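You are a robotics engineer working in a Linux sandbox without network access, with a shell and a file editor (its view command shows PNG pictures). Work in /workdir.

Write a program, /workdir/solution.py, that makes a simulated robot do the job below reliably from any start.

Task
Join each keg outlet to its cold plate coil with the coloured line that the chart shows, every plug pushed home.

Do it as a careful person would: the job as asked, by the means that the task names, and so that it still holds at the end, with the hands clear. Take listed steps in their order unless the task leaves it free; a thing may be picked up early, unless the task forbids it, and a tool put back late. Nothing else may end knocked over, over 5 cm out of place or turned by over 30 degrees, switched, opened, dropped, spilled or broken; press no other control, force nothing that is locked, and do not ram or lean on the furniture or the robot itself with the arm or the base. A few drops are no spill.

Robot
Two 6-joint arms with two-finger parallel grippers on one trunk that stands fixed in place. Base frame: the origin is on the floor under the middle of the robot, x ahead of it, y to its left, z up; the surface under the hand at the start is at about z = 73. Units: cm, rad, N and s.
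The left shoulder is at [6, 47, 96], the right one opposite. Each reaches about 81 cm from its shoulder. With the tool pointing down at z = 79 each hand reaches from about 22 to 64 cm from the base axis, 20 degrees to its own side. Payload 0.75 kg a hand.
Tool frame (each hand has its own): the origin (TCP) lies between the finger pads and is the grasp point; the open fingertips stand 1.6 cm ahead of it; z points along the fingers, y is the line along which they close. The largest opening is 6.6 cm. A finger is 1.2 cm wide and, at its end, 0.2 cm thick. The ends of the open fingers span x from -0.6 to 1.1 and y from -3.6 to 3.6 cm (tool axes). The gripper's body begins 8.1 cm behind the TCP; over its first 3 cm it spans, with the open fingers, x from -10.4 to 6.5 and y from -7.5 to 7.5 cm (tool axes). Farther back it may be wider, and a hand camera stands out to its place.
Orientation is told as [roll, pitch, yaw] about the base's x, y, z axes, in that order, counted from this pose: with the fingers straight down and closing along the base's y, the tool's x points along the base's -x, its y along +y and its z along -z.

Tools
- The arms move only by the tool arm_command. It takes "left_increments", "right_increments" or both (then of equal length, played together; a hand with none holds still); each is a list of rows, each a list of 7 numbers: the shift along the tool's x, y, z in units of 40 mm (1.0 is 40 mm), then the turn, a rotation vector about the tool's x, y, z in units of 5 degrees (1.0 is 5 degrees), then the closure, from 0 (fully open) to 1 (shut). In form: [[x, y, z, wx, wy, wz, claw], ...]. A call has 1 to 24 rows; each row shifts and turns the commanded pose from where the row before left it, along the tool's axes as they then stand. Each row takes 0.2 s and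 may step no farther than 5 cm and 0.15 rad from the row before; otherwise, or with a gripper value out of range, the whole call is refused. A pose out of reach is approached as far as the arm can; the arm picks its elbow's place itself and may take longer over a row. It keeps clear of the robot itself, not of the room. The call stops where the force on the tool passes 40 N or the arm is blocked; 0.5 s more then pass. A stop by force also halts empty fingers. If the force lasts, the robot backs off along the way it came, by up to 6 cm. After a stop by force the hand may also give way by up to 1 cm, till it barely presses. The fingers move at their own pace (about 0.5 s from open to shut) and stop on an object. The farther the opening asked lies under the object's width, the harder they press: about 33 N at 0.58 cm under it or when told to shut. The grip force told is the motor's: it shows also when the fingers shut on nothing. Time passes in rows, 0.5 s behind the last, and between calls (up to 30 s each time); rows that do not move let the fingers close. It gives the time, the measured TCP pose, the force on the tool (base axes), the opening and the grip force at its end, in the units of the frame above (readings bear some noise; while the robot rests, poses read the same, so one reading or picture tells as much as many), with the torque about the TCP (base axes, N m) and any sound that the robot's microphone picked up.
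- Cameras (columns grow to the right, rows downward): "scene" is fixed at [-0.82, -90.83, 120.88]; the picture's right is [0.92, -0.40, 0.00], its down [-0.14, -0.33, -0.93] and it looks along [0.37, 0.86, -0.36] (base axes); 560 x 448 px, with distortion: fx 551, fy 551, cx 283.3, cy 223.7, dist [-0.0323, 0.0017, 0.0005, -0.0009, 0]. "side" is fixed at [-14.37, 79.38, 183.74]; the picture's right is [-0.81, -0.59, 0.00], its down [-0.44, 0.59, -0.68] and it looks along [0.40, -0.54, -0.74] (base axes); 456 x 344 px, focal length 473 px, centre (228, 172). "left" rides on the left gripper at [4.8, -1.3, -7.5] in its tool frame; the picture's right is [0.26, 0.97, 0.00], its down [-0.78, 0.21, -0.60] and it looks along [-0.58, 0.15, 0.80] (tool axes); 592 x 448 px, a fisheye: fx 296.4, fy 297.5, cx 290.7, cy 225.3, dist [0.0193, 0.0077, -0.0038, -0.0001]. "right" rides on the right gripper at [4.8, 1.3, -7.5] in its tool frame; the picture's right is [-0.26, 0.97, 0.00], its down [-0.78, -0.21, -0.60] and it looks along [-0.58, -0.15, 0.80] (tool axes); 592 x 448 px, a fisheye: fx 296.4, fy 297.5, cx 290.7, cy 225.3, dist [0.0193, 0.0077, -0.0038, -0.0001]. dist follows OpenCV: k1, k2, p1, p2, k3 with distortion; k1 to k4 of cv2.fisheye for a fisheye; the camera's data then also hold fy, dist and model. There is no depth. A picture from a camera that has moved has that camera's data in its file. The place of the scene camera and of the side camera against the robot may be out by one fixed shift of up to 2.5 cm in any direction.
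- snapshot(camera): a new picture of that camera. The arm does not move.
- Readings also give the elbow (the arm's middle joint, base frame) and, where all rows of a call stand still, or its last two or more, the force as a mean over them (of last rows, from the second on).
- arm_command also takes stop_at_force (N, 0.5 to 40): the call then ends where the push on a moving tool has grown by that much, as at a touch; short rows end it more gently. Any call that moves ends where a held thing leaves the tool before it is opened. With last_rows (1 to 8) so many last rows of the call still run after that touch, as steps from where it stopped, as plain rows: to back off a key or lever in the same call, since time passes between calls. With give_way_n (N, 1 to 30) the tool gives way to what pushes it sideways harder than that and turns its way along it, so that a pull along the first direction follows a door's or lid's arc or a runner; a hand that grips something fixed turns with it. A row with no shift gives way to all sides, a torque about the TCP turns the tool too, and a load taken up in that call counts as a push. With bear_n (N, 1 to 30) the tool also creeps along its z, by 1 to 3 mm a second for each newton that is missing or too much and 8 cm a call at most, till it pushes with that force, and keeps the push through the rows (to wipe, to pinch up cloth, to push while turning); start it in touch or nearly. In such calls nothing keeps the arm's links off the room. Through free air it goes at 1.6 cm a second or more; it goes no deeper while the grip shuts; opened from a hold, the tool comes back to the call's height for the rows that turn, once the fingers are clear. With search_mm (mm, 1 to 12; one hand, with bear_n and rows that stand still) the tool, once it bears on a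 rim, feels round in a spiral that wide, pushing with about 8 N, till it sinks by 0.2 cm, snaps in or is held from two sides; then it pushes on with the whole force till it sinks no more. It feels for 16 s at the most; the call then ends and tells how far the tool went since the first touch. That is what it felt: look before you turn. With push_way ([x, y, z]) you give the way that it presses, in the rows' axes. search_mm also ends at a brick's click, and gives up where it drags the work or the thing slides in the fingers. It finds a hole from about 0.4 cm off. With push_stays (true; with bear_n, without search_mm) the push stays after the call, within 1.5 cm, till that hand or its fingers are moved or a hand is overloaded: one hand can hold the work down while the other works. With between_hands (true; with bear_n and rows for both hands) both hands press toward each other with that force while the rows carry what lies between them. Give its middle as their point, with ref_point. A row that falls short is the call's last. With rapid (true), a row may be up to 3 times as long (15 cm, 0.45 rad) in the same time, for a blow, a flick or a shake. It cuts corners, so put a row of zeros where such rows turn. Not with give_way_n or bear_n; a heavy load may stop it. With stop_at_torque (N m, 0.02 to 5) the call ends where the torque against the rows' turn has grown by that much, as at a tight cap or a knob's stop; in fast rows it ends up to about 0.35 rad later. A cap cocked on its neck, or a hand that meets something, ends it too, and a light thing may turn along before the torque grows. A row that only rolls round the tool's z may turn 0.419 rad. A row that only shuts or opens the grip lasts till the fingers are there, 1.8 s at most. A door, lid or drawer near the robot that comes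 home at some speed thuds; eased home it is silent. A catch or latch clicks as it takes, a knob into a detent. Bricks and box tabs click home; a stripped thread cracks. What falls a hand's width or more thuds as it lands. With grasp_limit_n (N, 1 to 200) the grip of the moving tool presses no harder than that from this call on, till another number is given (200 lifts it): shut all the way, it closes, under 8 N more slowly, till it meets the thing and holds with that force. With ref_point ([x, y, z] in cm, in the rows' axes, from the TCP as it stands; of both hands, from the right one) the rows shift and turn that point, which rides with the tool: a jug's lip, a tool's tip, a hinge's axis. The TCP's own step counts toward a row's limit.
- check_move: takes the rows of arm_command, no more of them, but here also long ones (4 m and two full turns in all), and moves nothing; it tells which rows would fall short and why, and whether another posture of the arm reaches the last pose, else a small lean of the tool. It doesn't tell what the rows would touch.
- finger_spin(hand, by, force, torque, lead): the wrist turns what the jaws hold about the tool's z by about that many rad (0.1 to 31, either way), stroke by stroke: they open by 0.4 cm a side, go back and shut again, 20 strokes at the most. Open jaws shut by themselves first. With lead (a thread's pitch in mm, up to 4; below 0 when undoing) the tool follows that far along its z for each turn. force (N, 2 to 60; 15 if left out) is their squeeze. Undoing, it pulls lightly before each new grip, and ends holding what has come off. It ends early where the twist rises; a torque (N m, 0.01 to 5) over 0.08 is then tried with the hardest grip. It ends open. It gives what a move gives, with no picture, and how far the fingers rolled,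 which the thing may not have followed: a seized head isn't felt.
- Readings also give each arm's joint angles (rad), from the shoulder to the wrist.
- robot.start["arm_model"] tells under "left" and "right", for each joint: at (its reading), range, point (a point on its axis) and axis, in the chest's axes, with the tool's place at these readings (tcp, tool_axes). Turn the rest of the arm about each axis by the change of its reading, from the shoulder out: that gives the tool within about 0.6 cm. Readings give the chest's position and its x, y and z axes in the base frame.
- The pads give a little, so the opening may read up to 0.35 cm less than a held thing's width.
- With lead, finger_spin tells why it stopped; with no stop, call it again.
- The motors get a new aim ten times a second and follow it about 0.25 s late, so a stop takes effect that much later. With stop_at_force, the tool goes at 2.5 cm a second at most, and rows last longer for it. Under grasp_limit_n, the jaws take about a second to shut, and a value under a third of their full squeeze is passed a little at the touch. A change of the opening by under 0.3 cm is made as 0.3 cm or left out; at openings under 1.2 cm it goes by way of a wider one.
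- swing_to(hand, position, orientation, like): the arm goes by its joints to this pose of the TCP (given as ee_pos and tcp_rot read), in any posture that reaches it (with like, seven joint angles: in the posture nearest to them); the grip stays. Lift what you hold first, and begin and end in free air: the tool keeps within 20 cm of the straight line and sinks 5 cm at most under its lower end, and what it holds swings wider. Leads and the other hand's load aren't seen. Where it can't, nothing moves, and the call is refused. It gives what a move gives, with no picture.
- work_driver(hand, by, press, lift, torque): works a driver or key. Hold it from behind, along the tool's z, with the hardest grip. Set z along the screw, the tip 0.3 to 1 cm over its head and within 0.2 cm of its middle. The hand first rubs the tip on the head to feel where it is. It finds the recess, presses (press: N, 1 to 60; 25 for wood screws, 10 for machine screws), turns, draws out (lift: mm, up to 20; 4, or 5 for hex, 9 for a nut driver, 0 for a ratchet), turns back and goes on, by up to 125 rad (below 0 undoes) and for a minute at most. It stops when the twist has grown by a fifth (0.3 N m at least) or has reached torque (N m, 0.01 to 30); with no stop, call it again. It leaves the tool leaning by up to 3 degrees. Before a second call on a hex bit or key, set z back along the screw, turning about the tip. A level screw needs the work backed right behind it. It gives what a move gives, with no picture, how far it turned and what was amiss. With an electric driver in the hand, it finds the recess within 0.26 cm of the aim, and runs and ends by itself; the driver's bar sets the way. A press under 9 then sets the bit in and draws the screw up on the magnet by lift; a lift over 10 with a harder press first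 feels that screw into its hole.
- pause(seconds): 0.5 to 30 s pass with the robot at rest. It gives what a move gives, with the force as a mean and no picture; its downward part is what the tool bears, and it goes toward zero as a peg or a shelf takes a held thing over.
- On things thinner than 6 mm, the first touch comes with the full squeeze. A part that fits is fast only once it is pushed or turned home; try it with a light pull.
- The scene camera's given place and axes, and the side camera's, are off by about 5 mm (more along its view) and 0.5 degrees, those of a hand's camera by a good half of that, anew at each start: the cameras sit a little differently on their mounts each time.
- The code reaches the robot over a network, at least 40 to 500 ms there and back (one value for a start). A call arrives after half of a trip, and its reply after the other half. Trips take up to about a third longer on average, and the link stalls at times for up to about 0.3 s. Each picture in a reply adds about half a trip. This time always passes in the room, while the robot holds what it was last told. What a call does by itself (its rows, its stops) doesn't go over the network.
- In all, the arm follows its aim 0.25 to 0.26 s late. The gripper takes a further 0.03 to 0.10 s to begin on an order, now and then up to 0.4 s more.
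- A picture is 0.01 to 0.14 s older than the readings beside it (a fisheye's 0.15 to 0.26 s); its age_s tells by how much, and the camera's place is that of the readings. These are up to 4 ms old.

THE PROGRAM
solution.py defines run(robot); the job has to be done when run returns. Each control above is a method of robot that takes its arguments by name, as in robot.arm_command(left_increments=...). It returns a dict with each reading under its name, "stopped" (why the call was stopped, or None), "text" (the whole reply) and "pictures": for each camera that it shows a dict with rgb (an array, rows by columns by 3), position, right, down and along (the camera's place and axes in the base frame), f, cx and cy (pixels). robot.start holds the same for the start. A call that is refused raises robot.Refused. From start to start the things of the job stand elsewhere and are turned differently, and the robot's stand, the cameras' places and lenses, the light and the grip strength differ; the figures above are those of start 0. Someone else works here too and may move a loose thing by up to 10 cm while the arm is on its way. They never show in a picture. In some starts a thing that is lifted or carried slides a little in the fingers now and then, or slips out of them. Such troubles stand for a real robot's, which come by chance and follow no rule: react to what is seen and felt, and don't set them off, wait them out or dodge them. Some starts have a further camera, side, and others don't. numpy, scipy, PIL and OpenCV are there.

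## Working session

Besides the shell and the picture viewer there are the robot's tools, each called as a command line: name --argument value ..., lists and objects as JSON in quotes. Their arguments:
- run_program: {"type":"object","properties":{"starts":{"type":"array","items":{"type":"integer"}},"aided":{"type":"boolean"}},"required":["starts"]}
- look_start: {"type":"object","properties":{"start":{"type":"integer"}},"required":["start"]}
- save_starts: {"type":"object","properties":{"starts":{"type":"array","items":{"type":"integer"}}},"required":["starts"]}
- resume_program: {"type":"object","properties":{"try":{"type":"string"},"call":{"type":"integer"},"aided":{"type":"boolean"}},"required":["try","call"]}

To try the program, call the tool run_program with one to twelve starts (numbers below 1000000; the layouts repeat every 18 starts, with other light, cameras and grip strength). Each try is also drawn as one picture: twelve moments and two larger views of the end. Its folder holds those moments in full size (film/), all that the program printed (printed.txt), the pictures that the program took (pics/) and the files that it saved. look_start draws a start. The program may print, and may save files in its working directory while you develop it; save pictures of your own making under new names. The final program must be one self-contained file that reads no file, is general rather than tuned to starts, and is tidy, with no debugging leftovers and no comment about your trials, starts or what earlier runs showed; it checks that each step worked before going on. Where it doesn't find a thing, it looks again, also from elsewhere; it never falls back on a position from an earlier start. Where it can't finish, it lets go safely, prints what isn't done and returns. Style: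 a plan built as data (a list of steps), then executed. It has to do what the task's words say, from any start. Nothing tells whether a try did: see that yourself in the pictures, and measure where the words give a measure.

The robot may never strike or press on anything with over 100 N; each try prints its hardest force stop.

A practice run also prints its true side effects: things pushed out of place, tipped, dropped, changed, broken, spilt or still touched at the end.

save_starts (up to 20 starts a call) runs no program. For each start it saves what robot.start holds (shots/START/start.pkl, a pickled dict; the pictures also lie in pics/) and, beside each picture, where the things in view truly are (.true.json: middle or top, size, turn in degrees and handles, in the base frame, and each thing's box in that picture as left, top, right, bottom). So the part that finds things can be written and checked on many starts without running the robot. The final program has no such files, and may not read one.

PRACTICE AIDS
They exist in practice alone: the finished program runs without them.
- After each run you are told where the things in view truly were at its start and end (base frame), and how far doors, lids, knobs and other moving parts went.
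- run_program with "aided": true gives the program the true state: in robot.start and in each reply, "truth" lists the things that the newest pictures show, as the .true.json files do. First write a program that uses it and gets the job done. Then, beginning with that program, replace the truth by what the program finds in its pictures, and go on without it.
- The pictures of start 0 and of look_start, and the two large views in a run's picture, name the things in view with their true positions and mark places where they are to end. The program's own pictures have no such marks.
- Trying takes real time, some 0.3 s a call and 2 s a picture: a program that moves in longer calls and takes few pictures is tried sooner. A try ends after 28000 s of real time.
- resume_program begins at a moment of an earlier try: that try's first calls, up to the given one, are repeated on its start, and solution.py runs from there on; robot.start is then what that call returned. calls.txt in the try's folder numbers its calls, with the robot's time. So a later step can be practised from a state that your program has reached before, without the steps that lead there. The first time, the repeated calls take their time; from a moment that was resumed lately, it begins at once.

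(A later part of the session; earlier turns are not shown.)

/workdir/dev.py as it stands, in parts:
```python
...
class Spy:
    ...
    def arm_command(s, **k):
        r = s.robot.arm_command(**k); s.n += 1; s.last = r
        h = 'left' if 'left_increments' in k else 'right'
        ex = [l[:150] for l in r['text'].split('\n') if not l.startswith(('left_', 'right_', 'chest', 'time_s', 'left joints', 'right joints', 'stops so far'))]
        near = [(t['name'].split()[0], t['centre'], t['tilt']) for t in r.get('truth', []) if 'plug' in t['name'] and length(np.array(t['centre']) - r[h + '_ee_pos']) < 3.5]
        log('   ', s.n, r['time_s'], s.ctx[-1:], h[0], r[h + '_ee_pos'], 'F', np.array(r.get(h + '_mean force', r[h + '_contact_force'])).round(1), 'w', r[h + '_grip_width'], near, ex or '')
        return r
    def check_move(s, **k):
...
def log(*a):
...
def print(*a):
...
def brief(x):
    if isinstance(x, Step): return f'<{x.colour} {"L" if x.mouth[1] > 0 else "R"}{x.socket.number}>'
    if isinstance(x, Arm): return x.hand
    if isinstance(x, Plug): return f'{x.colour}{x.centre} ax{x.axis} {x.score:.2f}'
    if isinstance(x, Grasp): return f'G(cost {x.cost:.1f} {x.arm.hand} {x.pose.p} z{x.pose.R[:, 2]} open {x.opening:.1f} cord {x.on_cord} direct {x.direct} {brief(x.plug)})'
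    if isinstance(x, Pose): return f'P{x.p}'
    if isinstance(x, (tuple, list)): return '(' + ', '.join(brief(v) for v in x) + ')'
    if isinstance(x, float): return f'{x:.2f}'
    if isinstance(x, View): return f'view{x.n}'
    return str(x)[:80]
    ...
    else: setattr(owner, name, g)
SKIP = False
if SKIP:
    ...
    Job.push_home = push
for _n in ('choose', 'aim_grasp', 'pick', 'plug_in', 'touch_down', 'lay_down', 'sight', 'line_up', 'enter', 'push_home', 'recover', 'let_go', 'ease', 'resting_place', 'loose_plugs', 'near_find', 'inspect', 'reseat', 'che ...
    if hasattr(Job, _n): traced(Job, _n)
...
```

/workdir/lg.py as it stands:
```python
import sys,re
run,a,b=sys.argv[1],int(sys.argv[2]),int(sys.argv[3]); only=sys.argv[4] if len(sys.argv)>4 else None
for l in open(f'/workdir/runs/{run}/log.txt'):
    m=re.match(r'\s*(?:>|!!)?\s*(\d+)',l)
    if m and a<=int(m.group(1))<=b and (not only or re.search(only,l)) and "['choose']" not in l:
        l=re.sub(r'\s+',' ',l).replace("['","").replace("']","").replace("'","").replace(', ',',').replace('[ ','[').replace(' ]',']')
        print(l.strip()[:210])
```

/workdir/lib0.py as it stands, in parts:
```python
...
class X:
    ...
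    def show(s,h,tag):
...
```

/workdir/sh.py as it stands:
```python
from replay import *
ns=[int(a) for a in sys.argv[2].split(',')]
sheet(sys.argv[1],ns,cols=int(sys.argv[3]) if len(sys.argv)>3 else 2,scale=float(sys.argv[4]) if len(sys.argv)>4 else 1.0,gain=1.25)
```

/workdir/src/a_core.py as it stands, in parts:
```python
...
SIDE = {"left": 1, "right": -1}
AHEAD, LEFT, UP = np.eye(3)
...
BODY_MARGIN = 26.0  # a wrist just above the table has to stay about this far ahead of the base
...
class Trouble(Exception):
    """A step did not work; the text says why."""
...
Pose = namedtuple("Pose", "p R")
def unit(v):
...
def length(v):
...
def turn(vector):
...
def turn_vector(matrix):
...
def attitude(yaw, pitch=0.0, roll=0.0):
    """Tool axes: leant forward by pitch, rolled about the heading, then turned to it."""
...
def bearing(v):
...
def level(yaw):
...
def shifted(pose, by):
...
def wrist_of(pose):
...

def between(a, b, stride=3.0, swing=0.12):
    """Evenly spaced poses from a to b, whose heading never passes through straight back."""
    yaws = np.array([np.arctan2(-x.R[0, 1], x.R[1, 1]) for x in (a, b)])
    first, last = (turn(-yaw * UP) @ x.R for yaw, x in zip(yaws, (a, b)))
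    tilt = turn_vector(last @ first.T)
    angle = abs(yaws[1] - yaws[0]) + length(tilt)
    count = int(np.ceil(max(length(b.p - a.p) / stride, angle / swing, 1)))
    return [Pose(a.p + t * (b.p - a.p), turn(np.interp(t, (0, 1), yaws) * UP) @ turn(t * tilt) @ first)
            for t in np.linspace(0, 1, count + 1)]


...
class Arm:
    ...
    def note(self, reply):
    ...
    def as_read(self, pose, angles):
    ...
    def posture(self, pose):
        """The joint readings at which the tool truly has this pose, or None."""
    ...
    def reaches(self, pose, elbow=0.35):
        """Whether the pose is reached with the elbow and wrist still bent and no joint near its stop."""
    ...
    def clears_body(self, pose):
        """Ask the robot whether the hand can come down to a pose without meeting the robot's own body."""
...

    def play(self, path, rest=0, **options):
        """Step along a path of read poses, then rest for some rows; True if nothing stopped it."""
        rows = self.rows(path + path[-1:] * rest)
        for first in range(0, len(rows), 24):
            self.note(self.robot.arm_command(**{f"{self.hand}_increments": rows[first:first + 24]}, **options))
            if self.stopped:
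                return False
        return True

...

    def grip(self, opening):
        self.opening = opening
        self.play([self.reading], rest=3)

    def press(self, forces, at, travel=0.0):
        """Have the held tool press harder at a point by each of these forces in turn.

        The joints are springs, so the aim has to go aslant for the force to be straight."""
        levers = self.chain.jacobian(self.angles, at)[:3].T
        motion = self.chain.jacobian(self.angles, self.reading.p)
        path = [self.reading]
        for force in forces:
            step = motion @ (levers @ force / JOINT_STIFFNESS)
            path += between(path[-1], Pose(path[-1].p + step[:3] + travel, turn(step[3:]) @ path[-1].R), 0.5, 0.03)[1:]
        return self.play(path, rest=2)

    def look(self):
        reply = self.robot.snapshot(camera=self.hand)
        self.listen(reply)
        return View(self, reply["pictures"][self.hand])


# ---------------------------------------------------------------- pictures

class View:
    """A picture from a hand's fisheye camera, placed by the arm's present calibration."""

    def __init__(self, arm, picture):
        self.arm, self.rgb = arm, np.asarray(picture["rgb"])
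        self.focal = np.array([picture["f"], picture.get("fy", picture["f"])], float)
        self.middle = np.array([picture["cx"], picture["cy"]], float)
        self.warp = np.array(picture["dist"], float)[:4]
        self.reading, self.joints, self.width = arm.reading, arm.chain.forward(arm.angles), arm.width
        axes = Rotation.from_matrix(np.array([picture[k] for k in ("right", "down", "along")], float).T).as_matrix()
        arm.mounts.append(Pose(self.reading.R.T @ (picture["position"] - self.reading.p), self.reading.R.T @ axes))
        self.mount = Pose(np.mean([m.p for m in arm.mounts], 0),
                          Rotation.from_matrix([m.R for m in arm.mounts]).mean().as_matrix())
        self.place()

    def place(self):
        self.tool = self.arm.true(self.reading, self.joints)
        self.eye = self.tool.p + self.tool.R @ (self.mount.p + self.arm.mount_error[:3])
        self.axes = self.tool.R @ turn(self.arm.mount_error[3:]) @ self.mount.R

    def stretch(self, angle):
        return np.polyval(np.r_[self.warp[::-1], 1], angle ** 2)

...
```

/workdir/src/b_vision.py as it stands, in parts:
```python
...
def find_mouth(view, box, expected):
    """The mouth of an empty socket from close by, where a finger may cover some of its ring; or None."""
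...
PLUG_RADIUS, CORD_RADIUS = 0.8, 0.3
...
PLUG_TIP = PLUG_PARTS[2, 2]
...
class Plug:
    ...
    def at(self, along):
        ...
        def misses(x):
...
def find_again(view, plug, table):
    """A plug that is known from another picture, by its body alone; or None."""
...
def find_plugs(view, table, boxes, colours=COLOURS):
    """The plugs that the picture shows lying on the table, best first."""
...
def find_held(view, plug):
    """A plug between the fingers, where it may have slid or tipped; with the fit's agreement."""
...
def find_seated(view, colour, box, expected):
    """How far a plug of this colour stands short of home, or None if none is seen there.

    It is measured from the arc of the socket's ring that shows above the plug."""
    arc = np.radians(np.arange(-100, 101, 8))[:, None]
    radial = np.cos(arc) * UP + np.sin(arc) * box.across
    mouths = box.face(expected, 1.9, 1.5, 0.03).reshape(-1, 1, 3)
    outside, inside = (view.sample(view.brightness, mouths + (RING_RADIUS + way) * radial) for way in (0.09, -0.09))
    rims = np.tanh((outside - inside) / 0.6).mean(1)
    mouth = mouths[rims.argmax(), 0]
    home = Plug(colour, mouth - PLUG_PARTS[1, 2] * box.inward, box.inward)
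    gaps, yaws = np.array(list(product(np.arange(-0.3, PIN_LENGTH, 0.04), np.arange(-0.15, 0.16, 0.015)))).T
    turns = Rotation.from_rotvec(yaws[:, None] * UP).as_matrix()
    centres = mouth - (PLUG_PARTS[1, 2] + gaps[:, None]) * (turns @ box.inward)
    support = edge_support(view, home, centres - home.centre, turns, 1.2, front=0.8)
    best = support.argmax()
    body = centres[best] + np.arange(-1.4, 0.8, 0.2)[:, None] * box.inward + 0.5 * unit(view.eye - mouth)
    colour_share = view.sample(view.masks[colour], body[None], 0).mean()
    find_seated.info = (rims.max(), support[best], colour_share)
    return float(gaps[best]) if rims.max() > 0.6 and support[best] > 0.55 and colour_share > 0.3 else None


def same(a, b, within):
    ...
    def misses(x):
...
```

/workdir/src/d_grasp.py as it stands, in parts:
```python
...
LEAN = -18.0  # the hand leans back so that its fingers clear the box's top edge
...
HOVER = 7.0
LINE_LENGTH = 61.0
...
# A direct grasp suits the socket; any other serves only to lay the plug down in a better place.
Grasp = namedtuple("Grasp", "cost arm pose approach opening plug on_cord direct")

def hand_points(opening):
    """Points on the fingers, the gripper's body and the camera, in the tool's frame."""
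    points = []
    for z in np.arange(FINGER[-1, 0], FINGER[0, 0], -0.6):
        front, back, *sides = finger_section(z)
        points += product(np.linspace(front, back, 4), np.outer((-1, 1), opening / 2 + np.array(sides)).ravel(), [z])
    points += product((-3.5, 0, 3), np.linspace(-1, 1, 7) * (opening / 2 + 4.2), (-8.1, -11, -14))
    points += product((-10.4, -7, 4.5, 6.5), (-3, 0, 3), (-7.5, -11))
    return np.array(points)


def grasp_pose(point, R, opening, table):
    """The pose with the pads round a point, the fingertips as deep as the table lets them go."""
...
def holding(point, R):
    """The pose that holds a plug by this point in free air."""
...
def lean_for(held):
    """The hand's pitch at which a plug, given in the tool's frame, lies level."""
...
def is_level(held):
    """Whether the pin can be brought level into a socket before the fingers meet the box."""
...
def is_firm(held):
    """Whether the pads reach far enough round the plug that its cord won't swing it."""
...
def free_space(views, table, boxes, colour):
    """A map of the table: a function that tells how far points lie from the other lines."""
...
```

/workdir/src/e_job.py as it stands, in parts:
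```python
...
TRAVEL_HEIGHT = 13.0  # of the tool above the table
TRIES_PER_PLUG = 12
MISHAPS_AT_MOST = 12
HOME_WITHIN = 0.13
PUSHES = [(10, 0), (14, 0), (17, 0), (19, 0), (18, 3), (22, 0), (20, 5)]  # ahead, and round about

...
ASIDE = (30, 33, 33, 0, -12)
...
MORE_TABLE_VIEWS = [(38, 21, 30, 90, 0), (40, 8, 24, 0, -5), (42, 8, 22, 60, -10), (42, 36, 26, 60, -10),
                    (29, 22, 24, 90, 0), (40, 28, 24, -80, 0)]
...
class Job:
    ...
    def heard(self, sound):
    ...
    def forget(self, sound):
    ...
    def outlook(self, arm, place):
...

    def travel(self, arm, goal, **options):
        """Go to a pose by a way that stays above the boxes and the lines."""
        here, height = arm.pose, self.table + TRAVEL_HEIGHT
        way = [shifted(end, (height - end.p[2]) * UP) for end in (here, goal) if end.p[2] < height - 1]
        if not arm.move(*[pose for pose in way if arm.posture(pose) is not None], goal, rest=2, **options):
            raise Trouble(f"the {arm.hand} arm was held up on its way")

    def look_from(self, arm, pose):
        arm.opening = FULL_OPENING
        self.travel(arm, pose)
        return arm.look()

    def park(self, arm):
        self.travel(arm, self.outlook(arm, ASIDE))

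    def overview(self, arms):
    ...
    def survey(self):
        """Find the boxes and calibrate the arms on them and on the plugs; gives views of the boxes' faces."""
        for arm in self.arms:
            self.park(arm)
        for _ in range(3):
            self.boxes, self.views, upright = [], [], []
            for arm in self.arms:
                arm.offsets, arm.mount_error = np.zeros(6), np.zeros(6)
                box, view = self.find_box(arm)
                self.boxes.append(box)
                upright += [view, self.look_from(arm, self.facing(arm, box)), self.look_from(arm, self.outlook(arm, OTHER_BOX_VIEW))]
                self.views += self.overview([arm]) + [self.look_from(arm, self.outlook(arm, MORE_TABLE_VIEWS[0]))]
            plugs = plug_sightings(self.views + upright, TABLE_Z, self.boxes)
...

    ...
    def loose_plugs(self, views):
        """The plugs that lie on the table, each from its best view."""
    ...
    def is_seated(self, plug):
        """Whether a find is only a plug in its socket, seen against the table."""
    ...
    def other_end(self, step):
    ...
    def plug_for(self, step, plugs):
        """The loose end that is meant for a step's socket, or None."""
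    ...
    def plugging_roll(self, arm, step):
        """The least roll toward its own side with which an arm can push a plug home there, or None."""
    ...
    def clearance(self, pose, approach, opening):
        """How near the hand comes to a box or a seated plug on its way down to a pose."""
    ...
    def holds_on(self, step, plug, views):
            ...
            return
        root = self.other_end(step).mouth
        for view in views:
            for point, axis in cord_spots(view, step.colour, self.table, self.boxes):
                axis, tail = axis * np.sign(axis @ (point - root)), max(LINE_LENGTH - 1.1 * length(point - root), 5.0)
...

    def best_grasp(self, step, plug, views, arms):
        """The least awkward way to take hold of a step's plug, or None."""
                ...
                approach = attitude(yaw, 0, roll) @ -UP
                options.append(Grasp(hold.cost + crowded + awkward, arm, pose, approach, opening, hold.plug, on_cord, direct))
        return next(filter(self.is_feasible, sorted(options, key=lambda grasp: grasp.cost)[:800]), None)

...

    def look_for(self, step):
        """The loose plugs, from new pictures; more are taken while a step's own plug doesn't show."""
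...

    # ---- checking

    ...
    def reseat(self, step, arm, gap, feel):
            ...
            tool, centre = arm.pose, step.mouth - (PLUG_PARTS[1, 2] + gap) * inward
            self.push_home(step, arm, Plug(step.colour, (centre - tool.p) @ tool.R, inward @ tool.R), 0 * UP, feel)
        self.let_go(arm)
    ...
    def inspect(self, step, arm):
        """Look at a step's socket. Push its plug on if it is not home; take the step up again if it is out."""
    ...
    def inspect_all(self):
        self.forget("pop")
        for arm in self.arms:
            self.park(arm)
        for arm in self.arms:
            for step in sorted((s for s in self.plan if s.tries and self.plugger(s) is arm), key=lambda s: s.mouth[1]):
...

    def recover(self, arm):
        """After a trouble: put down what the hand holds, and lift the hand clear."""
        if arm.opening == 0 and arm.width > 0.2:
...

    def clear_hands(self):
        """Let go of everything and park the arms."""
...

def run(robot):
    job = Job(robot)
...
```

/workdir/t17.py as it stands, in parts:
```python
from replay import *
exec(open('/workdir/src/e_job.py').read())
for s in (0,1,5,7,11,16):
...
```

```bash
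cd /workdir; python lg.py 021_start34 640 1000 'choose|aim_grasp \(|pick|resting|!!|touch_down \(|near_find|lay_down' | cut -c1-190 | head -60; python sh.py 021_start34 640,677,740,802,865,930 3 0.66
```

```text
> 672 choose () -> (<orange L1>,G(cost 20.6 right [23.69 -7.7 74.55] z[-0.28 0.14 -0.95] open 3.4 cord True direct False orange[-1.62 4.93 73.14] ax[-0.89 0.45 0.] 0.00))
> 676 near_find (view676) -> None
> 677 aim_grasp (<orange L1>) -> G(cost 20.7 right [24.29 -6.34 74.55] z[-0.29 0.1 -0.95] open 3.4 cord True direct False orange[-2.91 3.11 73.14] ax[-0.94 0.33 0.] 0.00)
> 681 touch_down () -> 0.13
682 1472.5 pick r [24.5,-6.06,74.55] F [-1.4 -1.3 0.3] w 0.15 []
683 1474.3 pick r [24.43,-6.16,77.66] F [1.6 2.4 -1.9] w 0.15 []
> 683 pick () -> None
> 683 resting_place (<orange L1>) -> P[32. -8.62 74.55]
684 1478.8 lay_down r [32.39,-8.92,91.26] F [4.7 2.1 -5.6] w 0.15 []
685 1481.6 lay_down r [32.08,-7.16,79.6] F [-0.6 0.7 1.7] w 0.15 []
686 1484.5 lay_down r [31.69,-7.96,74.99] F [-0.3 1.2 1.1] w 0.15 []
> 689 lay_down (<orange L1>) -> None
> 735 choose () -> (<orange L1>,G(cost 20.7 right [24.08 -10.8 74.55] z[-0.25 0.17 -0.95] open 3.4 cord True direct False orange[0.35 5.5 73.14] ax[-0.82 0.57 0.] 0.00))
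> 739 near_find (view739) -> None
> 740 aim_grasp (<orange L1>) -> G(cost 20.6 right [23.78 -8.56 74.55] z[-0.27 0.14 -0.95] open 3.4 cord True direct False orange[-1.39 4.66 73.14] ax[-0.89 0.47 0.] 0.00)
> 744 touch_down () -> 0.14
745 1632.5 pick r [23.81,-8.28,74.54] F [-1. -0.8 1.8] w 0.17 []
746 1634.4 pick r [23.9,-8.52,77.74] F [1.2 1.5 -2.4] w 0.17 []
> 746 pick () -> None
> 746 resting_place (<orange L1>) -> P[32. -8.27 74.55]
747 1638.6 lay_down r [32.03,-8.36,91.13] F [1.7 0.8 -3.8] w 0.17 []
748 1641.2 lay_down r [32.48,-6.93,79.47] F [0. 0. 1.4] w 0.17 []
749 1644.1 lay_down r [31.71,-7.77,74.83] F [-0.8 -0.9 0.9] w 0.17 []
> 752 lay_down (<orange L1>) -> None
> 798 choose () -> (<orange L1>,G(cost 20.6 right [23.79 -11.1 74.55] z[-0.26 0.17 -0.95] open 3.4 cord True direct False orange[0.07 4.61 73.14] ax[-0.83 0.55 0.] 0.00))
> 802 near_find (view802) -> None
> 803 aim_grasp (<orange L1>) -> G(cost 20.9 right [24.73 -9.36 74.55] z[-0.28 0.14 -0.95] open 3.4 cord True direct False orange[-1.54 4.03 73.14] ax[-0.89 0.45 0.] 0.00)
> 807 touch_down () -> 0.13
808 1793.4 pick r [24.79,-8.99,74.56] F [-0.2 0.4 0.3] w 0.08 []
!! 808 Trouble with the orange lines plug for its keg outlet: the fingers closed to 0.1 cm.
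> 859 choose () -> (<orange L1>,G(cost 23.1 right [23.95 -10.78 74.55] z[-0.26 0.17 -0.95] open 3.4 cord True direct False orange[0.27 5.33 73.14] ax[-0.83 0.56 0.] 0.00))
> 863 near_find (view863) -> None
> 864 aim_grasp (<orange L1>) -> G(cost 23.4 right [23.33 -8.41 74.55] z[-0.28 0.13 -0.95] open 3.4 cord True direct False orange[-1.92 3.52 73.14] ax[-0.9 0.43 0.] 0.00)
> 868 touch_down () -> 0.13
869 1945.9 pick r [23.46,-8.06,74.55] F [-0.1 -0.5 0.4] w 0.21 []
870 1947.7 pick r [23.4,-8.39,77.69] F [1.2 2. -2.] w 0.21 []
> 870 pick () -> None
> 870 resting_place (<orange L1>) -> P[32. -7.77 74.55]
871 1951.8 lay_down r [31.95,-7.75,90.74] F [1.3 -0.4 -2.1] w 0.21 []
872 1954.4 lay_down r [32.43,-6.69,79.46] F [0.3 0.7 1.8] w 0.21 []
873 1957.4 lay_down r [31.93,-7.19,74.99] F [-0.8 -0.3 2.1] w 0.21 []
> 876 lay_down (<orange L1>) -> None
> 922 choose () -> (<orange L1>,G(cost 23.2 right [24.17 -12.48 74.55] z[-0.25 0.18 -0.95] open 3.4 cord True direct False orange[1.04 4.62 73.14] ax[-0.8 0.59 0.] 0.00))
> 926 near_find (view926) -> None
> 929 near_find (view929) -> None
> 931 aim_grasp (<orange L1>) -> G(cost 23.4 right [25.05 -10.54 74.55] z[-0.26 0.17 -0.95] open 3.4 cord True direct False orange[-0.08 5.56 73.14] ax[-0.84 0.54 0.] 0.00)
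> 935 touch_down () -> 0.13
936 2113.1 pick r [25.28,-10.44,74.61] F [-0.6 -1.3 0.9] w 0.0 []
!! 936 Trouble with the orange lines plug for its keg outlet: the fingers closed to 0.0 cm.
> 987 choose () -> (<orange L1>,G(cost 25.7 right [23.89 -11.15 74.55] z[-0.23 0.2 -0.95] open 3.4 cord True direct False orange[2.37 7.68 73.14] ax[-0.75 0.66 0.] 0.00))
> 991 near_find (view991) -> None
> 994 near_find (view994) -> None
> 995 aim_grasp (<orange L1>) -> G(cost 25.7 right [24.26 -10.16 74.55] z[-0.25 0.18 -0.95] open 3.4 cord True direct False orange[0.47 6.43 73.14] ax[-0.82 0.57 0.] 0.00)
> 999 touch_down () -> 0.13
1000 2269.4 pick r [24.42,-10.29,74.58] F [0.6 -0.2 0.7] w 0.0 []
!! 1000 Trouble with the orange lines plug for its keg outlet: the fingers closed to 0.0 cm.
```

View /workdir/v/a.png

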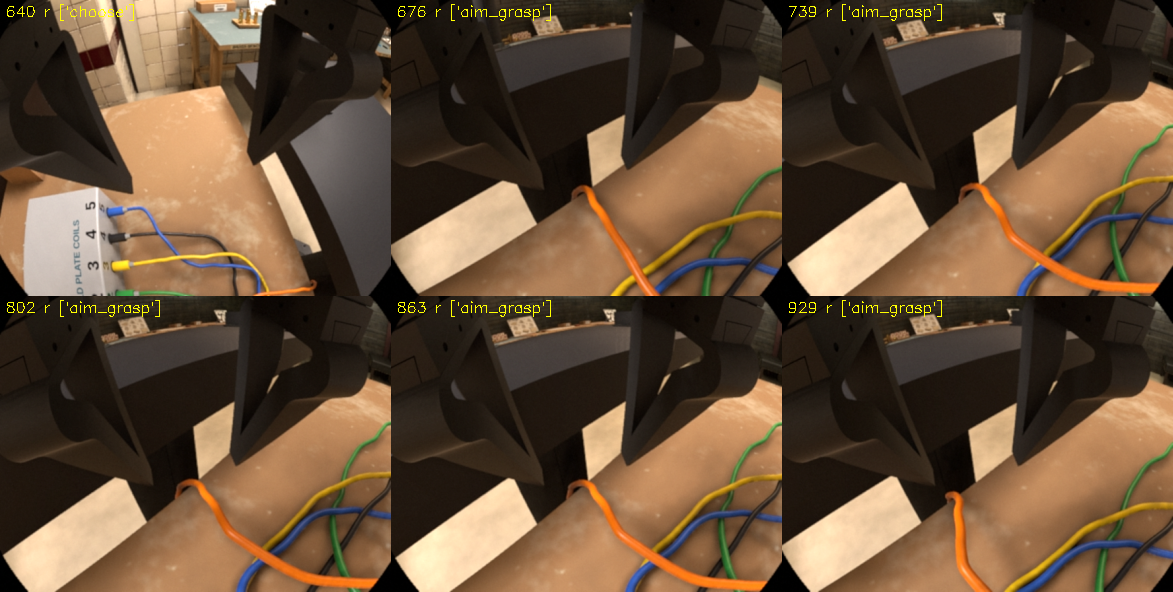

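```bash
cd /workdir; cat > t24.py <<'E'
import sys,re,glob,numpy as np
from collections import Counter,defaultdict
R=defaultdict(list)
for run in sorted(sum((glob.glob(f'/workdir/runs/{a}') for a in sys.argv[1:]),[])):
    last=None; e=None
    for l in open(run+'/log.txt'):
        m=re.match(r"\s+\d+ \S+ \['(line_up|enter)'\] (\w) \[(.*?)\] F .*?\[\('\w+', \[(.*?)\], (\d+)\)",l)
        if m:
            c=np.array(m.group(4).split(','),float)
            if m.group(1)=='line_up': last=(m.group(2),c,int(m.group(5)))
            else: e=c[0]
        if re.match(r'> \d+ enter',l) and last:
            h,c,t=last; dy=(c[1]-4.5+2.5)%5-2.5 if abs((c[1]-4.5+2.5)%5-2.5)<abs((c[1]-0.5+2.5)%5-2.5) else (c[1]-0.5+2.5)%5-2.5
            dz=c[2]-77.5+2.7*np.sin(np.radians(t-90))*0
            R[h].append((dy,dz,t-90,e))
for h,r in R.items():
    r=np.array(r); print(h,len(r),'mean',r.mean(0).round(2),'sd',r.std(0).round(2))
    for name,sel in (('e<=8',r[:,3]<50.85),('e9',abs(r[:,3]-50.9)<.05),('e10',abs(r[:,3]-51.0)<.05),('e11-15',(r[:,3]>51.05)&(r[:,3]<51.55)),('in',r[:,3]>51.55)):
        if sel.any(): print('  ',name,sel.sum(),r[sel].mean(0).round(2),r[sel].std(0).round(2))
E
python t24.py '021_*' '019_*'; python lg.py 021_start35 512 550 | cut -c1-150 | grep -v ease
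```

```text
r 88 mean [ 1.000e-02 -5.000e-02  6.200e-01  5.145e+01] sd [0.08 0.08 0.55 0.35]
   e<=8 2 [ 0.  -0.2  0.5 50.8] [0.1 0.  0.5 0. ]
   e9 5 [-2.00e-02 -8.00e-02  4.00e-01  5.09e+01] [0.07 0.04 0.49 0.  ]
   e10 15 [ 0.   -0.06  0.53 51.  ] [0.07 0.06 0.62 0.  ]
   e11-15 28 [ 2.000e-02 -5.000e-02  6.100e-01  5.135e+01] [0.09 0.09 0.56 0.06]
   in 38 [ 2.00e-02 -2.00e-02  7.10e-01  5.18e+01] [0.08 0.07 0.51 0.05]
l 84 mean [-2.000e-02 -7.000e-02  3.700e-01  5.122e+01] sd [0.09 0.07 0.48 0.29]
   e<=8 2 [ 0.1 -0.1  0.5 50.8] [0.1 0.1 0.5 0. ]
   e9 11 [-3.00e-02 -7.00e-02  3.60e-01  5.09e+01] [0.12 0.07 0.48 0.  ]
   e10 28 [-1.0e-02 -7.0e-02  2.9e-01  5.1e+01] [0.08 0.07 0.45 0.  ]
   e11-15 32 [-3.000e-02 -8.000e-02  4.100e-01  5.135e+01] [0.08 0.07 0.49 0.06]
   in 11 [-4.000e-02 -4.000e-02  4.500e-01  5.177e+01] [0.11 0.06 0.5  0.04]
512 956.6 line_up l [44.59,-0.34,79.23] F [-0.1 0.6 0.8] w 1.47 [(blue,[45.7,-0.5,78.6],91)]
513 958.1 line_up l [45.9,-0.13,77.63] F [-1.9 2.5 0.7] w 1.47 [(blue,[47.0,-0.3,77.0],90)]
> 514 find_held (view514) -> (blue[47.29 -0.36 77.34] ax[1. 0. -0.] 0.00,0.64)
> 514 sight () -> (view514,blue[-0.42 -0.07 1.19] ax[-0.95 0. 0.31] 0.00)
515 960.0 line_up l [47.85,-0.29,78.02] F [-2. 3.4 0.6] w 1.47 [(blue,[48.9,-0.5,77.4],90)]
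> 516 find_held (view516) -> (blue[49.24 -0.52 77.74] ax[1. 0.01 -0.] 0.00,0.67)
> 516 sight () -> (view516,blue[-0.43 -0.06 1.21] ax[-0.95 0. 0.31] 0.00)
517 962.0 line_up l [48.62,-0.41,78.04] F [-2.7 2.8 0.6] w 1.47 [(blue,[49.7,-0.6,77.5],90)]
518 963.5 line_up l [49.33,-0.28,78.11] F [-2.6 3.2 0.7] w 1.47 [(blue,[50.4,-0.5,77.5],90)]
> 518 line_up (<blue R4>) -> (blue[-0.43 -0.06 1.21] ax[-0.95 0. 0.31] 0.00,[53.8 -0.55 77.8])
519 965.0 enter l [49.62,-0.32,78.12] F [-2.3 2.8 0.9] w 1.47 [(blue,[50.7,-0.5,77.5],90)]
520 966.5 enter l [49.78,-0.42,78.0] F [-4.8 4.7 2.] w 1.47 [(blue,[50.9,-0.6,77.4],89)]
521 968.0 enter l [49.79,-0.43,78.01] F [-7. 6.4 2.8] w 1.47 [(blue,[50.9,-0.6,77.4],89)]
522 969.5 enter l [49.81,-0.48,77.91] F [-8.7 7.2 2.8] w 1.47 [(blue,[50.9,-0.7,77.4],91)]
> 522 enter (<blue R4>) -> None
524 988.2 push_home l [50.73,-0.63,77.12] F [-11. 4.2 -0.9] w 1.45 [(blue,[51.3,-0.7,76.8],106)] the left tool went since the first touch: [0.87,-0.05
525 989.5 push_home l [50.72,-0.63,77.12] F [-0.6 0.8 0.7] w 1.45 [(blue,[51.3,-0.7,76.8],106)]
526 992.6 push_home l [50.71,-0.65,77.14] F [-12.9 3.7 -1.8] w 1.45 [(blue,[51.2,-0.7,76.8],105)]
527 994.8 push_home l [50.73,-0.66,77.15] F [-18.8 6.2 0.4] w 1.45 [(blue,[51.3,-0.8,76.8],105)]
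528 996.9 push_home l [50.75,-0.65,77.13] F [-16.6 0.2 0.3] w 1.45 [(blue,[51.3,-0.7,76.8],106)]
529 998.8 push_home l [50.82,-0.68,77.08] F [-19.6 1. -1.3] w 1.45 [(blue,[51.3,-0.8,76.8],107)]
530 1000.9 push_home l [50.84,-0.64,77.03] F [-2.3 2.3 1.1] w 1.45 [(blue,[51.3,-0.8,76.8],107)] stopped in row 7 (left hand): the arm was blocked; th
> 531 push_home (<blue R4>) -> False
> 531 plug_in (<blue R4>) -> True
532 1003.7 let_go l [50.74,-0.61,76.82] F [1.9 -2.2 -0.3] w 2.83 [(blue,[51.0,0.4,73.8],90)]
533 1005.0 let_go l [50.33,-0.14,78.31] F [3.5 -5.3 -1.9] w 2.83 []
534 1006.5 let_go l [50.04,0.83,83.71] F [3.4 -3.8 -0.8] w 2.83 []
> 534 let_go () -> None
535 1008.2 check_seat l [51.52,-0.15,85.43] F [0.6 -0.6 -0.1] w 5.04 []
> 536 find_seated (view536) -> None
537 1010.1 check_seat l [48.43,0.98,84.11] F [3.5 -3.4 -1.2] w 5.04 []
> 538 find_seated (view538) -> None
539 1012.3 check_seat l [50.07,-1.74,86.3] F [-3. 3.4 0.1] w 5.04 []
> 540 find_seated (view540) -> None
> 540 check_seat (<blue R4>) -> inf
> 540 inspect (<blue R4>) -> None
541 1016.0 [] l [35.18,23.67,99.63] F [1.5 -2.1 0.1] w 5.04 []
> 549 loose_plugs () -> (green[45.63 29.82 73.86] ax[0.45 0.89 -0.01] 0.92,blue[33.82 -37.43 73.86] ax[0.21 -0.98 -0.01] 0.89,orange[25.98 19.03 73.86
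> 549 choose () -> (<blue R4>,G(cost 0.0 right [33.64 -36.6 74.79] z[0.06 -0.3 -0.95] open 3.0 cord False direct True blue[33.82 -37.43 73.86] ax[0.21
550 1033.2 [] l [30.32,33.4,106.19] F [1.4 -0.6 0.7] w 6.59 []
```

```bash
cd /workdir; cp -r src src_021; python - <<'E'
import re
p='src/a_core.py'; s=open(p).read()
s=s.replace('''def between(a, b, stride=3.0, swing=0.12):''','''def between(a, b, stride=3.0, swing=0.12, least=1):''')
s=s.replace('''angle / swing, 1)))''','''angle / swing, least)))''')
old=s[s.index('    def play(self, path'):s.index('    def grip(self, opening)')]
new='''    def aim(self, pose):
        """The pose as it will read when the tool is truly there."""
        angles = self.posture(pose)
        if angles is None:
            raise Trouble(f"{np.round(pose.p)} is out of the {self.hand} arm's reach")
        return self.as_read(pose, angles)

    def play(self, path, **options):
        return play({self: path}, **options)

    def move(self, *poses, **options):
        return move({self: poses}, **options)

'''
s=s.replace(old,new)
s=s.replace('''    def press(self, forces, at, travel=0.0):''','''    def press(self, forces, at):''').replace('path[-1].p + step[:3] + travel,','path[-1].p + step[:3],')
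s=s.replace('''        return View(self, reply["pictures"][self.hand])

''','''        return View(self, reply["pictures"][self.hand])


def play(paths, rest=0, **options):
    """Step one arm or both along paths of read poses, then rest for some rows; True if nothing stopped them."""
    robot = next(iter(paths)).robot
    rows = {f"{arm.hand}_increments": arm.rows(path + path[-1:] * rest) for arm, path in paths.items()}
    for first in range(0, max(map(len, rows.values())), 24):
        reply = robot.arm_command(**{name: own[first:first + 24] for name, own in rows.items()}, **options)
        for arm in paths:
            arm.note(reply)
        if reply.get("stopped"):
            return False
    return True


def move(ways, stride=3.0, **options):
    """Take one arm or both through their poses in straight lines, from where the tools have really got to."""
    paths = {arm: [arm.reading] for arm in ways}
    for poses in zip(*ways.values()):
        legs = [(path, arm.aim(pose)) for (arm, path), pose in zip(paths.items(), poses)]
        steps = max(len(between(path[-1], goal, stride)) for path, goal in legs) - 1
        for path, goal in legs:
            path += between(path[-1], goal, stride, least=steps)[1:]
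    return play(paths, **options)

''')
open(p,'w').write(s)

p='src/d_grasp.py'; s=open(p).read()
s=s.replace('''"cost arm pose approach opening plug on_cord direct"''','''"cost step arm pose approach opening plug on_cord direct"''')
s=s.replace('''np.linspace(-1, 1, 7) * (opening / 2 + 4.2), (-8.1, -11, -14))''','''np.linspace(-7.5, 7.5, 7), (-8.1, -11, -14))''')
open(p,'w').write(s)
p='src/b_vision.py'; s=open(p).read()
s=s.replace('''    find_seated.info = (rims.max(), support[best], colour_share)\n''','')
open(p,'w').write(s)
E
cat > /tmp/new_job.py <<'E'
    def look_for(self, steps):
        """The loose plugs, from new pictures; more are taken while a plug for these steps doesn't show."""
        self.views = self.overview(self.arms)
        plugs = self.loose_plugs(self.views)
        for place, arm in product(MORE_TABLE_VIEWS, self.arms):
            if any(self.plug_for(step, plugs) is None for step in steps) and arm.reaches(self.outlook(arm, place)):
                self.park_all()
                self.views.append(self.look_from(arm, self.outlook(arm, place)))
                plugs = self.loose_plugs(self.views)
        return plugs

    def line_grasps(self, steps, plugs):
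        """How awkward a line is, and the grasps for the next go at it.

        An end that lies badly is moved first. Then each hand takes one end, so that neither is
        dragged under the other lines or off the table while the first is plugged in."""
        grasps = [self.best_grasp(step, self.plug_for(step, plugs), self.views, self.arms) for step in steps]
        grasps = sorted(filter(None, grasps), key=lambda grasp: grasp.cost)
        cost = grasps[-1].cost if len(grasps) == len(steps) else 30.0
        awkward = [grasp for grasp in grasps if not grasp.direct and grasp.step.tries < 4]
        hands = {grasp.arm: grasp.pose.p[1] * grasp.arm.side for grasp in grasps if grasp.direct}
        both = len(hands) == 2 and sum(hands.values()) > HANDS_APART
        return cost, grasps if both else (awkward + grasps)[:1]

    def choose(self):
        """The steps of the line to work on now, and the grasps for them.

        A line that is half plugged in comes first, then the plan's order, unless a plug is hard to get at."""
        lines = []
        for rank, colour in enumerate(dict.fromkeys(step.colour for step in self.open_steps())):
            steps = [step for step in self.open_steps() if step.colour == colour]
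            lines.append((sum(step.surprise for step in steps) + 10 * (rank if len(steps) == 2 else -1), steps))
        lines.sort(key=lambda line: line[0])
        plugs = self.look_for(lines[0][1])
        best = (np.inf, lines[0][1], [])
        for delay, steps in lines:
            if delay < best[0]:
                cost, grasps = self.line_grasps(steps, plugs)
                if grasps and cost + delay < best[0]:
                    best = (cost + delay, steps, grasps)
        return best[1:]

    # ---- picking up and laying down

    def near_find(self, view, plug):
        """A plug in a close picture, on the table or held up by other lines; or None."""
        finds = []
        for lift in (0, 2, 4, 6):
            finds += [p for p in find_plugs(view, self.table + lift, self.boxes, [plug.colour])
                      if same(p, plug, 14) and not self.is_seated(p)]
            if any(p.score > 0.75 for p in finds):
                break
        return max(finds, key=lambda p: p.score, default=None) or find_again(view, plug, self.table)

    def hover(self, grasp, height=HOVER):
        grasp.arm.opening = 4.5
        self.travel(grasp.arm, shifted(grasp.pose, height * grasp.approach))

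    def look_closely(self, grasp):
        """A picture from above a grasp, and its plug as that shows it; None for a plug never yet seen."""
        for height in (HOVER, 2 * HOVER):
            self.hover(grasp, height)
            view = grasp.arm.look()
            plug = self.near_find(view, grasp.plug)
            if plug or grasp.on_cord:
                return view, plug or (replace(grasp.plug, view=view) if grasp.plug.score else None)
        self.phantoms.append(grasp.plug)
        raise Trouble("the plug is not where it was seen")

    def aim_grasp(self, grasp):
        """Hover over a grasp and settle it from close by, following the plug if it has been moved."""
        step = grasp.step
        for look in range(4):
            view, plug = self.look_closely(grasp)
            former, grasp = grasp, self.best_grasp(step, plug, [view], [grasp.arm])
            if grasp is None or grasp.cost > former.cost + step.surprise + 6:
                step.surprise += 6
                raise Trouble("there is no room for the fingers")
            if length(grasp.pose.p - former.pose.p) < 2.5 and length(turn_vector(grasp.pose.R @ former.pose.R.T)) < 0.4:
                return grasp
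            if look and (plug is None or same(plug, former.plug, 1.5)):
                self.hover(grasp)
                return grasp
        raise Trouble("the plug does not stay in one place")

    def touch_down(self, arm, pose, approach):
        """Lower the fingertips till they meet the table; gives how far above the pose they stopped."""
        for height in (2.6, 1.8, 1.0):
            arm.move(shifted(pose, height * approach), stride=1.0, stop_at_force=20)
        for _ in range(2):
            arm.move(shifted(pose, -0.5 * approach), stride=0.3, stop_at_force=5)
            height = (arm.pose.p - pose.p) @ approach
            if height < 0.35:
                break
        return height

    def holds(self, arm, on_cord=False):
        return 0.25 < arm.width < 0.9 if on_cord else 1.2 < arm.width < 1.75

    def take(self, grasp):
        """Close the fingers on a grasp; gives its plug in the tool's frame. A cord may arch, so it is sought higher up too."""
        arm, plug = grasp.arm, grasp.plug
        arm.opening = grasp.opening
        grasp.step.misses.append(grasp.on_cord)
        if self.touch_down(arm, grasp.pose, grasp.approach) > 0.8:
            raise Trouble("something lies under the fingers")
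        arm.grip(0.0)
        for height in (2.0, 4.0):
            if grasp.on_cord and arm.width <= 0.25:
                arm.grip(grasp.opening)
                arm.move(shifted(grasp.pose, height * grasp.approach), stride=1.0, rest=2)
                arm.grip(0.0)
        if not self.holds(arm, grasp.on_cord):
            raise Trouble(f"the fingers closed to {arm.width:.1f} cm")
        grasp.step.misses.pop()
        tool = arm.pose
        return Plug(plug.colour, (plug.centre - tool.p) @ tool.R * [1, 0, 1], unit(plug.axis @ tool.R * [1, 0, 1]))

    def lift(self, grasps):
        move({grasp.arm: [shifted(grasp.pose, 4 * grasp.approach)] for grasp in grasps}, stride=1.5, rest=2)
        if not all(self.holds(grasp.arm, grasp.on_cord) for grasp in grasps):
            raise Trouble("it slipped from the fingers")

    def sight(self, arm, held):
        """A new picture, and how the plug now sits in the fingers; held plugs are given in the tool's frame."""
        view = arm.look()
        tool = view.tool
        plug, agreement = find_held(view, Plug(held.colour, tool.p + tool.R @ held.centre, tool.R @ held.axis))
        if not self.holds(arm) or agreement < 0.35:
            raise Trouble("the plug is not seen in the fingers")
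        return view, Plug(held.colour, (plug.centre - tool.p) @ tool.R, plug.axis @ tool.R)

    def carry(self, grasps, goals):
        """Take what the hands hold over the other lines to these poses, and back again if a line goes taut."""
        ways = {}
        for arm, goal in zip((grasp.arm for grasp in grasps), goals):
            here = arm.pose
            first = self.overhead(arm, shifted(here, 0.12 * (goal.p - here.p)))
            ways[arm] = [self.overhead(arm, here, HOVER + 2), first, self.overhead(arm, goal), goal]
        arrived = move(ways, rest=2, stop_at_force=TAUT)
        if not all(self.holds(grasp.arm, grasp.on_cord) for grasp in grasps):
            raise Trouble("it slipped from the fingers")
        if not arrived:
            for grasp in grasps:
                grasp.step.misses.append(grasp.on_cord)
            move({arm: way[1::-1] for arm, way in ways.items()})
            raise Trouble("the line has caught on something")

    def resting_place(self, grasp):
        """The pose at which a grasp should let go, for the plug to lie free and well inside the table."""
        _, step, arm, pose, _, _, plug, _, _ = grasp
        other = self.other_end(step)
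        room = free_space(self.views, self.table, self.boxes, step.colour)
        side = np.sign(step.mouth[1] - other.mouth[1])
        tether = 0.76 * (LINE_LENGTH - length(pose.p - plug.centre)) if other.placed else np.inf
        options = []
        for x, y, yaw in product(np.arange(28, 47, 2.0), np.arange(-44, 45, 2.0), side * np.array([90, 60, 30, 0])):
            spot = np.array([x, y, self.table + PLUG_RADIUS])
            swing = (yaw - bearing(plug.axis) + 180) % 360 - 180
            R = turn(np.radians(swing) * UP)
            goal = Pose(spot + R @ (pose.p - plug.centre), R @ pose.R)
            if length(goal.p - other.mouth) < tether:
                free = room((spot + np.arange(-4, 3.1, 1)[:, None] * level(yaw))[None]).min()
                near = abs(length(spot - plug.centre) - 9) / 6 + max(0.0, 34 - x) / 3
                hauled_in = (46 - goal.p[0]) / 2  # an end that is not seen may hang over the table's edge
                cost = 2 * max(0.0, 4 - free) + abs(swing) / 50 + max(0.0, 14 - y * side) / 4 + (near if plug.score else hauled_in)
                options.append((cost, goal, holding(spot, attitude(yaw, LEAN))))
        takers = [a for a in self.arms if self.plugging_roll(a, step) is not None]
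        for _, goal, regrasp in sorted(options, key=lambda option: option[0]):
            goal = grasp_pose(goal.p, goal.R, 1.5, self.table)
            if (min(wrist_of(goal)[0], wrist_of(regrasp)[0] - 2) > BODY_MARGIN
                    and self.clearance(goal, UP, 3.0) > 1.5 and self.clearance(regrasp, UP, 3.0) > 1.5 and arm.reaches(goal)
                    and any(a.reaches(regrasp, elbow=0.7) for a in takers) and arm.clears_body(goal)):
                return goal
        raise Trouble("there is no free place for the plug")

    def lay_down(self, grasp):
        """Carry what a grasp has taken to a free place and let it go there."""
        arm, goal = grasp.arm, self.resting_place(grasp)
        self.carry([grasp], [shifted(goal, max(6.0, 0.6 * length(grasp.pose.p - grasp.plug.centre)) * UP)])
        arm.move(shifted(goal, 3 * UP), stride=1.5, stop_at_force=TAUT)
        arm.move(shifted(goal, 0.3 * UP), stride=0.5, stop_at_force=8)
        self.let_go(arm)
        self.phantoms.clear()
        grasp.step.misses.clear()

    def let_go(self, arm):
        """Open the fingers a little and draw them back the way they point."""
        arm.grip(max(arm.width, 1.6) + 1.2)
        here = arm.pose
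        back = unit(UP - here.R[:, 2])
        arm.move(shifted(here, 2.5 * back), stride=1.0)
        arm.move(shifted(here, HOVER * back), rest=2)

    # ---- plugging in

    def lined_up(self, step, arm, held, mouth, gap):
        """The pose that puts the held plug on a socket's axis, its tip this far from the mouth."""
        box = step.socket.box
        R = attitude(box.yaw, lean_for(held), self.plugging_roll(arm, step))
        return Pose(mouth + SAG * UP - gap * box.inward - R @ held.at(PLUG_TIP), R)

    def waiting_place(self, step, arm, held):
        return shifted(self.lined_up(step, arm, held, step.mouth, 5.5), 0.5 * UP)

    def line_up(self, step, arm, held):
        """Bring a plug's tip to its socket's mouth by sight; gives the plug and the mouth, or None if it has tipped."""
        mouth = step.mouth
        for gap in (3.6, 1.9):
            arm.move(self.lined_up(step, arm, held, mouth, gap), stride=1.0, rest=2)
            view, held = self.sight(arm, held)
            ring = find_mouth(view, step.socket.box, step.mouth)
            mouth = mouth if ring is None else ring
            if not is_level(held):
                return held, None
        for gap in (1.0, 0.4):
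            arm.move(self.lined_up(step, arm, held, mouth, gap), stride=0.5, rest=2)
        return held, mouth

    def tip(self, arm, held):
        tool = arm.pose
        return tool.p + tool.R @ held.at(PLUG_TIP)

    def depth(self, step, arm, held, mouth):
        """How far the pin is in. It is not in at all if the hand has strayed from the socket's axis."""
        way = self.tip(arm, held) - mouth
        depth = way @ step.socket.box.inward
        return depth if length(way - depth * step.socket.box.inward) < STRAYED else min(depth, 0.0)

    def enter(self, step, arm, held, mouth):
        """Creep forward till the plug bears on something."""
        idle = arm.force
        for _ in range(12):
            arm.move(self.lined_up(step, arm, held, mouth, -self.depth(step, arm, held, mouth) - 0.3), stride=0.3, rest=2)
            if (idle - arm.force) @ step.socket.box.inward > 6 or self.heard("snap"):
                break

    def push_home(self, step, arm, held, mouth, idle, feel):
        """Push till the plug snaps home: harder as the pin gets deeper, with no load to the side to jam it.

        With feel, the hand first feels round for the way in, bearing with that force."""
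        box = step.socket.box
        if feel and not self.heard("snap"):
            self.ease(arm, held)
            arm.play([arm.reading], rest=24, bear_n=feel, search_mm=5, push_way=[float(v) for v in box.inward @ arm.pose.R])
            arm.play([arm.reading], rest=3)
        for push, wiggle in PUSHES:
            if self.heard("snap") or self.depth(step, arm, held, mouth) < push / 22 - 0.2:
                break
            lacking = push * box.inward - (idle - arm.force)
            circle = [wiggle * (np.cos(a) * box.across + np.sin(a) * UP) for a in np.linspace(0, 2 * np.pi, 9) if wiggle]
            if not arm.press([0.9 * lacking, *np.diff([0 * UP, *circle, 0 * UP], axis=0)], self.tip(arm, held)):
                break
        if self.heard("snap") and not arm.stopped:
            arm.press([0.7 * (15 * box.inward - (idle - arm.force))], self.tip(arm, held))
        self.ease(arm, held)
        return self.heard("snap")

    def ease(self, arm, held):
        """Take the load off the arm, so that it does not jump when the fingers open."""
        for _ in range(4):
            if length(arm.force) < 3:
                break
            arm.press([0.9 * arm.force], self.tip(arm, held))

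    def plug_in(self, step, arm, held):
        """Bring the pin into its socket, push, let go and check; False if the plug needs another grip to get in."""
        for _ in range(3):
            held, mouth = self.line_up(step, arm, held)
            if mouth is None:
                break
            self.forget("snap")
            idle = arm.force
            self.enter(step, arm, held, mouth)
            on_rim = self.depth(step, arm, held, mouth) < 0.5
            step.done = self.push_home(step, arm, held, mouth, idle, feel=10 * on_rim)
            step.placed = step.done or self.depth(step, arm, held, mouth) > 0.85
            if step.placed:
                self.let_go(arm)
                self.inspect(step, arm)
                self.park(arm)
                return True
            arm.play([arm.reading], rest=2)
            for back in (1.0, 2.5):
                arm.move(shifted(arm.pose, -back * step.socket.box.inward), stride=0.5)
        return False

E
cat > /tmp/new_run.py <<'E'
    def clear_hand(self, arm):
        """Let go of everything and park the arm."""
        for action in (self.put_down, self.park):
            try:
                action(arm)
            except self.setbacks as trouble:
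                print(f"The {arm.hand} hand may not be clear: {trouble}.")

    def clear_hands(self, but=None):
        for arm in self.arms:
            if arm is not but:
                self.clear_hand(arm)

    def work(self, grasps):
        """One go at a line: its plugs end in their sockets, or one in a place where it is easier to take."""
        self.park_all()
        taken, plugs = [], []
        for grasp in map(self.aim_grasp, grasps):
            if not grasp.direct:
                self.clear_hands(but=grasp.arm)
                self.take(grasp)
                self.lift([grasp])
                return self.lay_down(grasp)
            plugs.append(self.take(grasp))
            taken.append(grasp)
        self.lift(taken)
        hands = [(grasp, self.sight(grasp.arm, held)[1]) for grasp, held in zip(taken, plugs)]
        unfit = [grasp for grasp, held in hands if not is_firm(held)]
        if not unfit:
            self.carry(taken, [self.waiting_place(grasp.step, grasp.arm, held) for grasp, held in hands])
            for grasp, held in hands:
                try:
                    if not self.plug_in(grasp.step, grasp.arm, held):
                        unfit.append(grasp)
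                except self.setbacks as trouble:
                    print(f"Trouble with {grasp.step.name}: {trouble}.")
                    self.clear_hand(grasp.arm)
        if unfit:
            self.clear_hands(but=unfit[0].arm)
            self.lay_down(unfit[0])

    def open_steps(self):
        return [step for step in self.plan if not step.placed and step.tries < TRIES_PER_PLUG]

    def execute(self):
        """Work through the plan. All plugs are looked at again at the end, and when one is heard to pop."""
        mishaps = 0
        while (self.open_steps() or not self.inspected) and mishaps < MISHAPS_AT_MOST:
            steps = []
            try:
                if self.heard("pop") or not self.open_steps():
                    self.inspect_all()
                    continue
                steps, grasps = self.choose()
                if not grasps:
                    for step in steps:
                        step.tries, step.surprise = step.tries + 4, step.surprise + 10
                    raise Trouble("no way to take it was found")
                for grasp in grasps:
                    grasp.step.tries += 1
                self.inspected = False
                self.work(grasps)
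            except self.setbacks as trouble:
                print(f"Trouble with {f'the {steps[0].colour} line' if steps else 'looking round'}: {trouble}.")
                mishaps += not steps
                self.clear_hands()


E
python - <<'E'
p='/workdir/src/e_job.py'; s=open(p).read()
a=s.index('    def look_for(self, step):'); b=s.index('    # ---- checking')
s=s[:a]+open('/tmp/new_job.py').read()+s[b:]
a=s.index('    def clear_hands(self):'); b=s.index('def run(robot):')
s=s[:a]+open('/tmp/new_run.py').read()+s[b:]
s=s.replace('''    def recover(self, arm):
        """After a trouble: put down what the hand holds, and lift the hand clear."""''','''    def put_down(self, arm):
        """Put what the hand holds on the table below it, and lift the hand clear."""''')
old=s[s.index('    def travel(self, arm, goal'):s.index('    def look_from(self')]
s=s.replace(old,'''    def overhead(self, arm, pose, height=TRAVEL_HEIGHT):
        """A pose raised to at least this height above the table, if the arm reaches there."""
        raised = shifted(pose, max(0.0, self.table + height - pose.p[2]) * UP)
        return pose if arm.posture(raised) is None else raised

    def travel(self, arm, goal):
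        """Go to a pose by a way that stays above the boxes and the lines."""
        way = [self.overhead(arm, end) for end in (arm.pose, goal) if end.p[2] < self.table + TRAVEL_HEIGHT - 1]
        if not arm.move(*way, goal, rest=2):
            raise Trouble(f"the {arm.hand} arm was held up on its way")

''')
s=s.replace('''        self.travel(arm, self.outlook(arm, ASIDE))
''','''        if length(arm.pose.p - self.outlook(arm, ASIDE).p) > 3:
            self.travel(arm, self.outlook(arm, ASIDE))

    def park_all(self):
        for arm in self.arms:
            self.park(arm)
''')
s=s.replace('''        for arm in self.arms:
            self.park(arm)
        for _ in range(3):''','''        self.park_all()
        for _ in range(3):''')
s=s.replace('''        self.forget("pop")
        for arm in self.arms:
            self.park(arm)
''','''        self.forget("pop")
        self.park_all()
''')
s=s.replace('''            return
        root = self.other_end(step).mouth
        for view in views:''','''            return
        root = self.other_end(step).mouth
        for view in views if self.other_end(step).placed else []:''')
s=s.replace('Grasp(hold.cost + crowded + awkward, arm, pose,','Grasp(hold.cost + crowded + awkward, step, arm, pose,')
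s=s.replace('''            self.push_home(step, arm, Plug(step.colour, (centre - tool.p) @ tool.R, inward @ tool.R), 0 * UP, feel)''','''            held = Plug(step.colour, (centre - tool.p) @ tool.R, inward @ tool.R)
            self.push_home(step, arm, held, step.mouth, 0 * UP, feel)''')
s=s.replace('''HOME_WITHIN = 0.13
''','''HANDS_APART = 22.0
TAUT = 10.0  # a carried line that pulls this hard has caught on something
SAG = 0.05  # a plug that is aimed at a socket comes to rest this much lower
STRAYED = 0.6
HOME_WITHIN = 0.13
''')
open(p,'w').write(s)
p='/workdir/dev.py'; s=open(p).read()
a=s.index('SKIP = False'); b=s.index('for _n in (')
s=s[:a]+s[b:]
s=s.replace("'pick', ","'take', 'lift', 'carry', ").replace("'recover', ","'put_down', ")
s=s.replace("""        h = 'left' if 'left_increments' in k else 'right'
        ex =""","""        for h in SIDE:
            if h + '_increments' in k: s.line(r, h)
        return r
    def line(s, r, h):
        ex =""").replace("""ex or '')
        return r""","""ex or '')""")
s=s.replace("f'G(cost {x.cost:.1f} {x.arm.hand}","f'G(cost {x.cost:.1f} {brief(x.step)} {x.arm.hand}")
open(p,'w').write(s)
E
grep -n "def holds_on" -A18 src/e_job.py | tail -9; ./build.sh
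```

```text
216-        for view in views if self.other_end(step).placed else []:
217-            for point, axis in cord_spots(view, step.colour, self.table, self.boxes):
218-                axis, tail = axis * np.sign(axis @ (point - root)), max(LINE_LENGTH - 1.1 * length(point - root), 5.0)
219-                guess = Plug(step.colour, point + min(tail, 30.0) * axis, axis, 0.0, view)
220-                yield Hold(10 + 0.25 * tail, point, axis, CORD_RADIUS, guess)
221-
222-    def best_grasp(self, step, plug, views, arms):
223-        """The least awkward way to take hold of a step's plug, or None."""
224-        pluggers = [arm for arm in arms if self.plugging_roll(arm, step) is not None]
1754 solution.py
```

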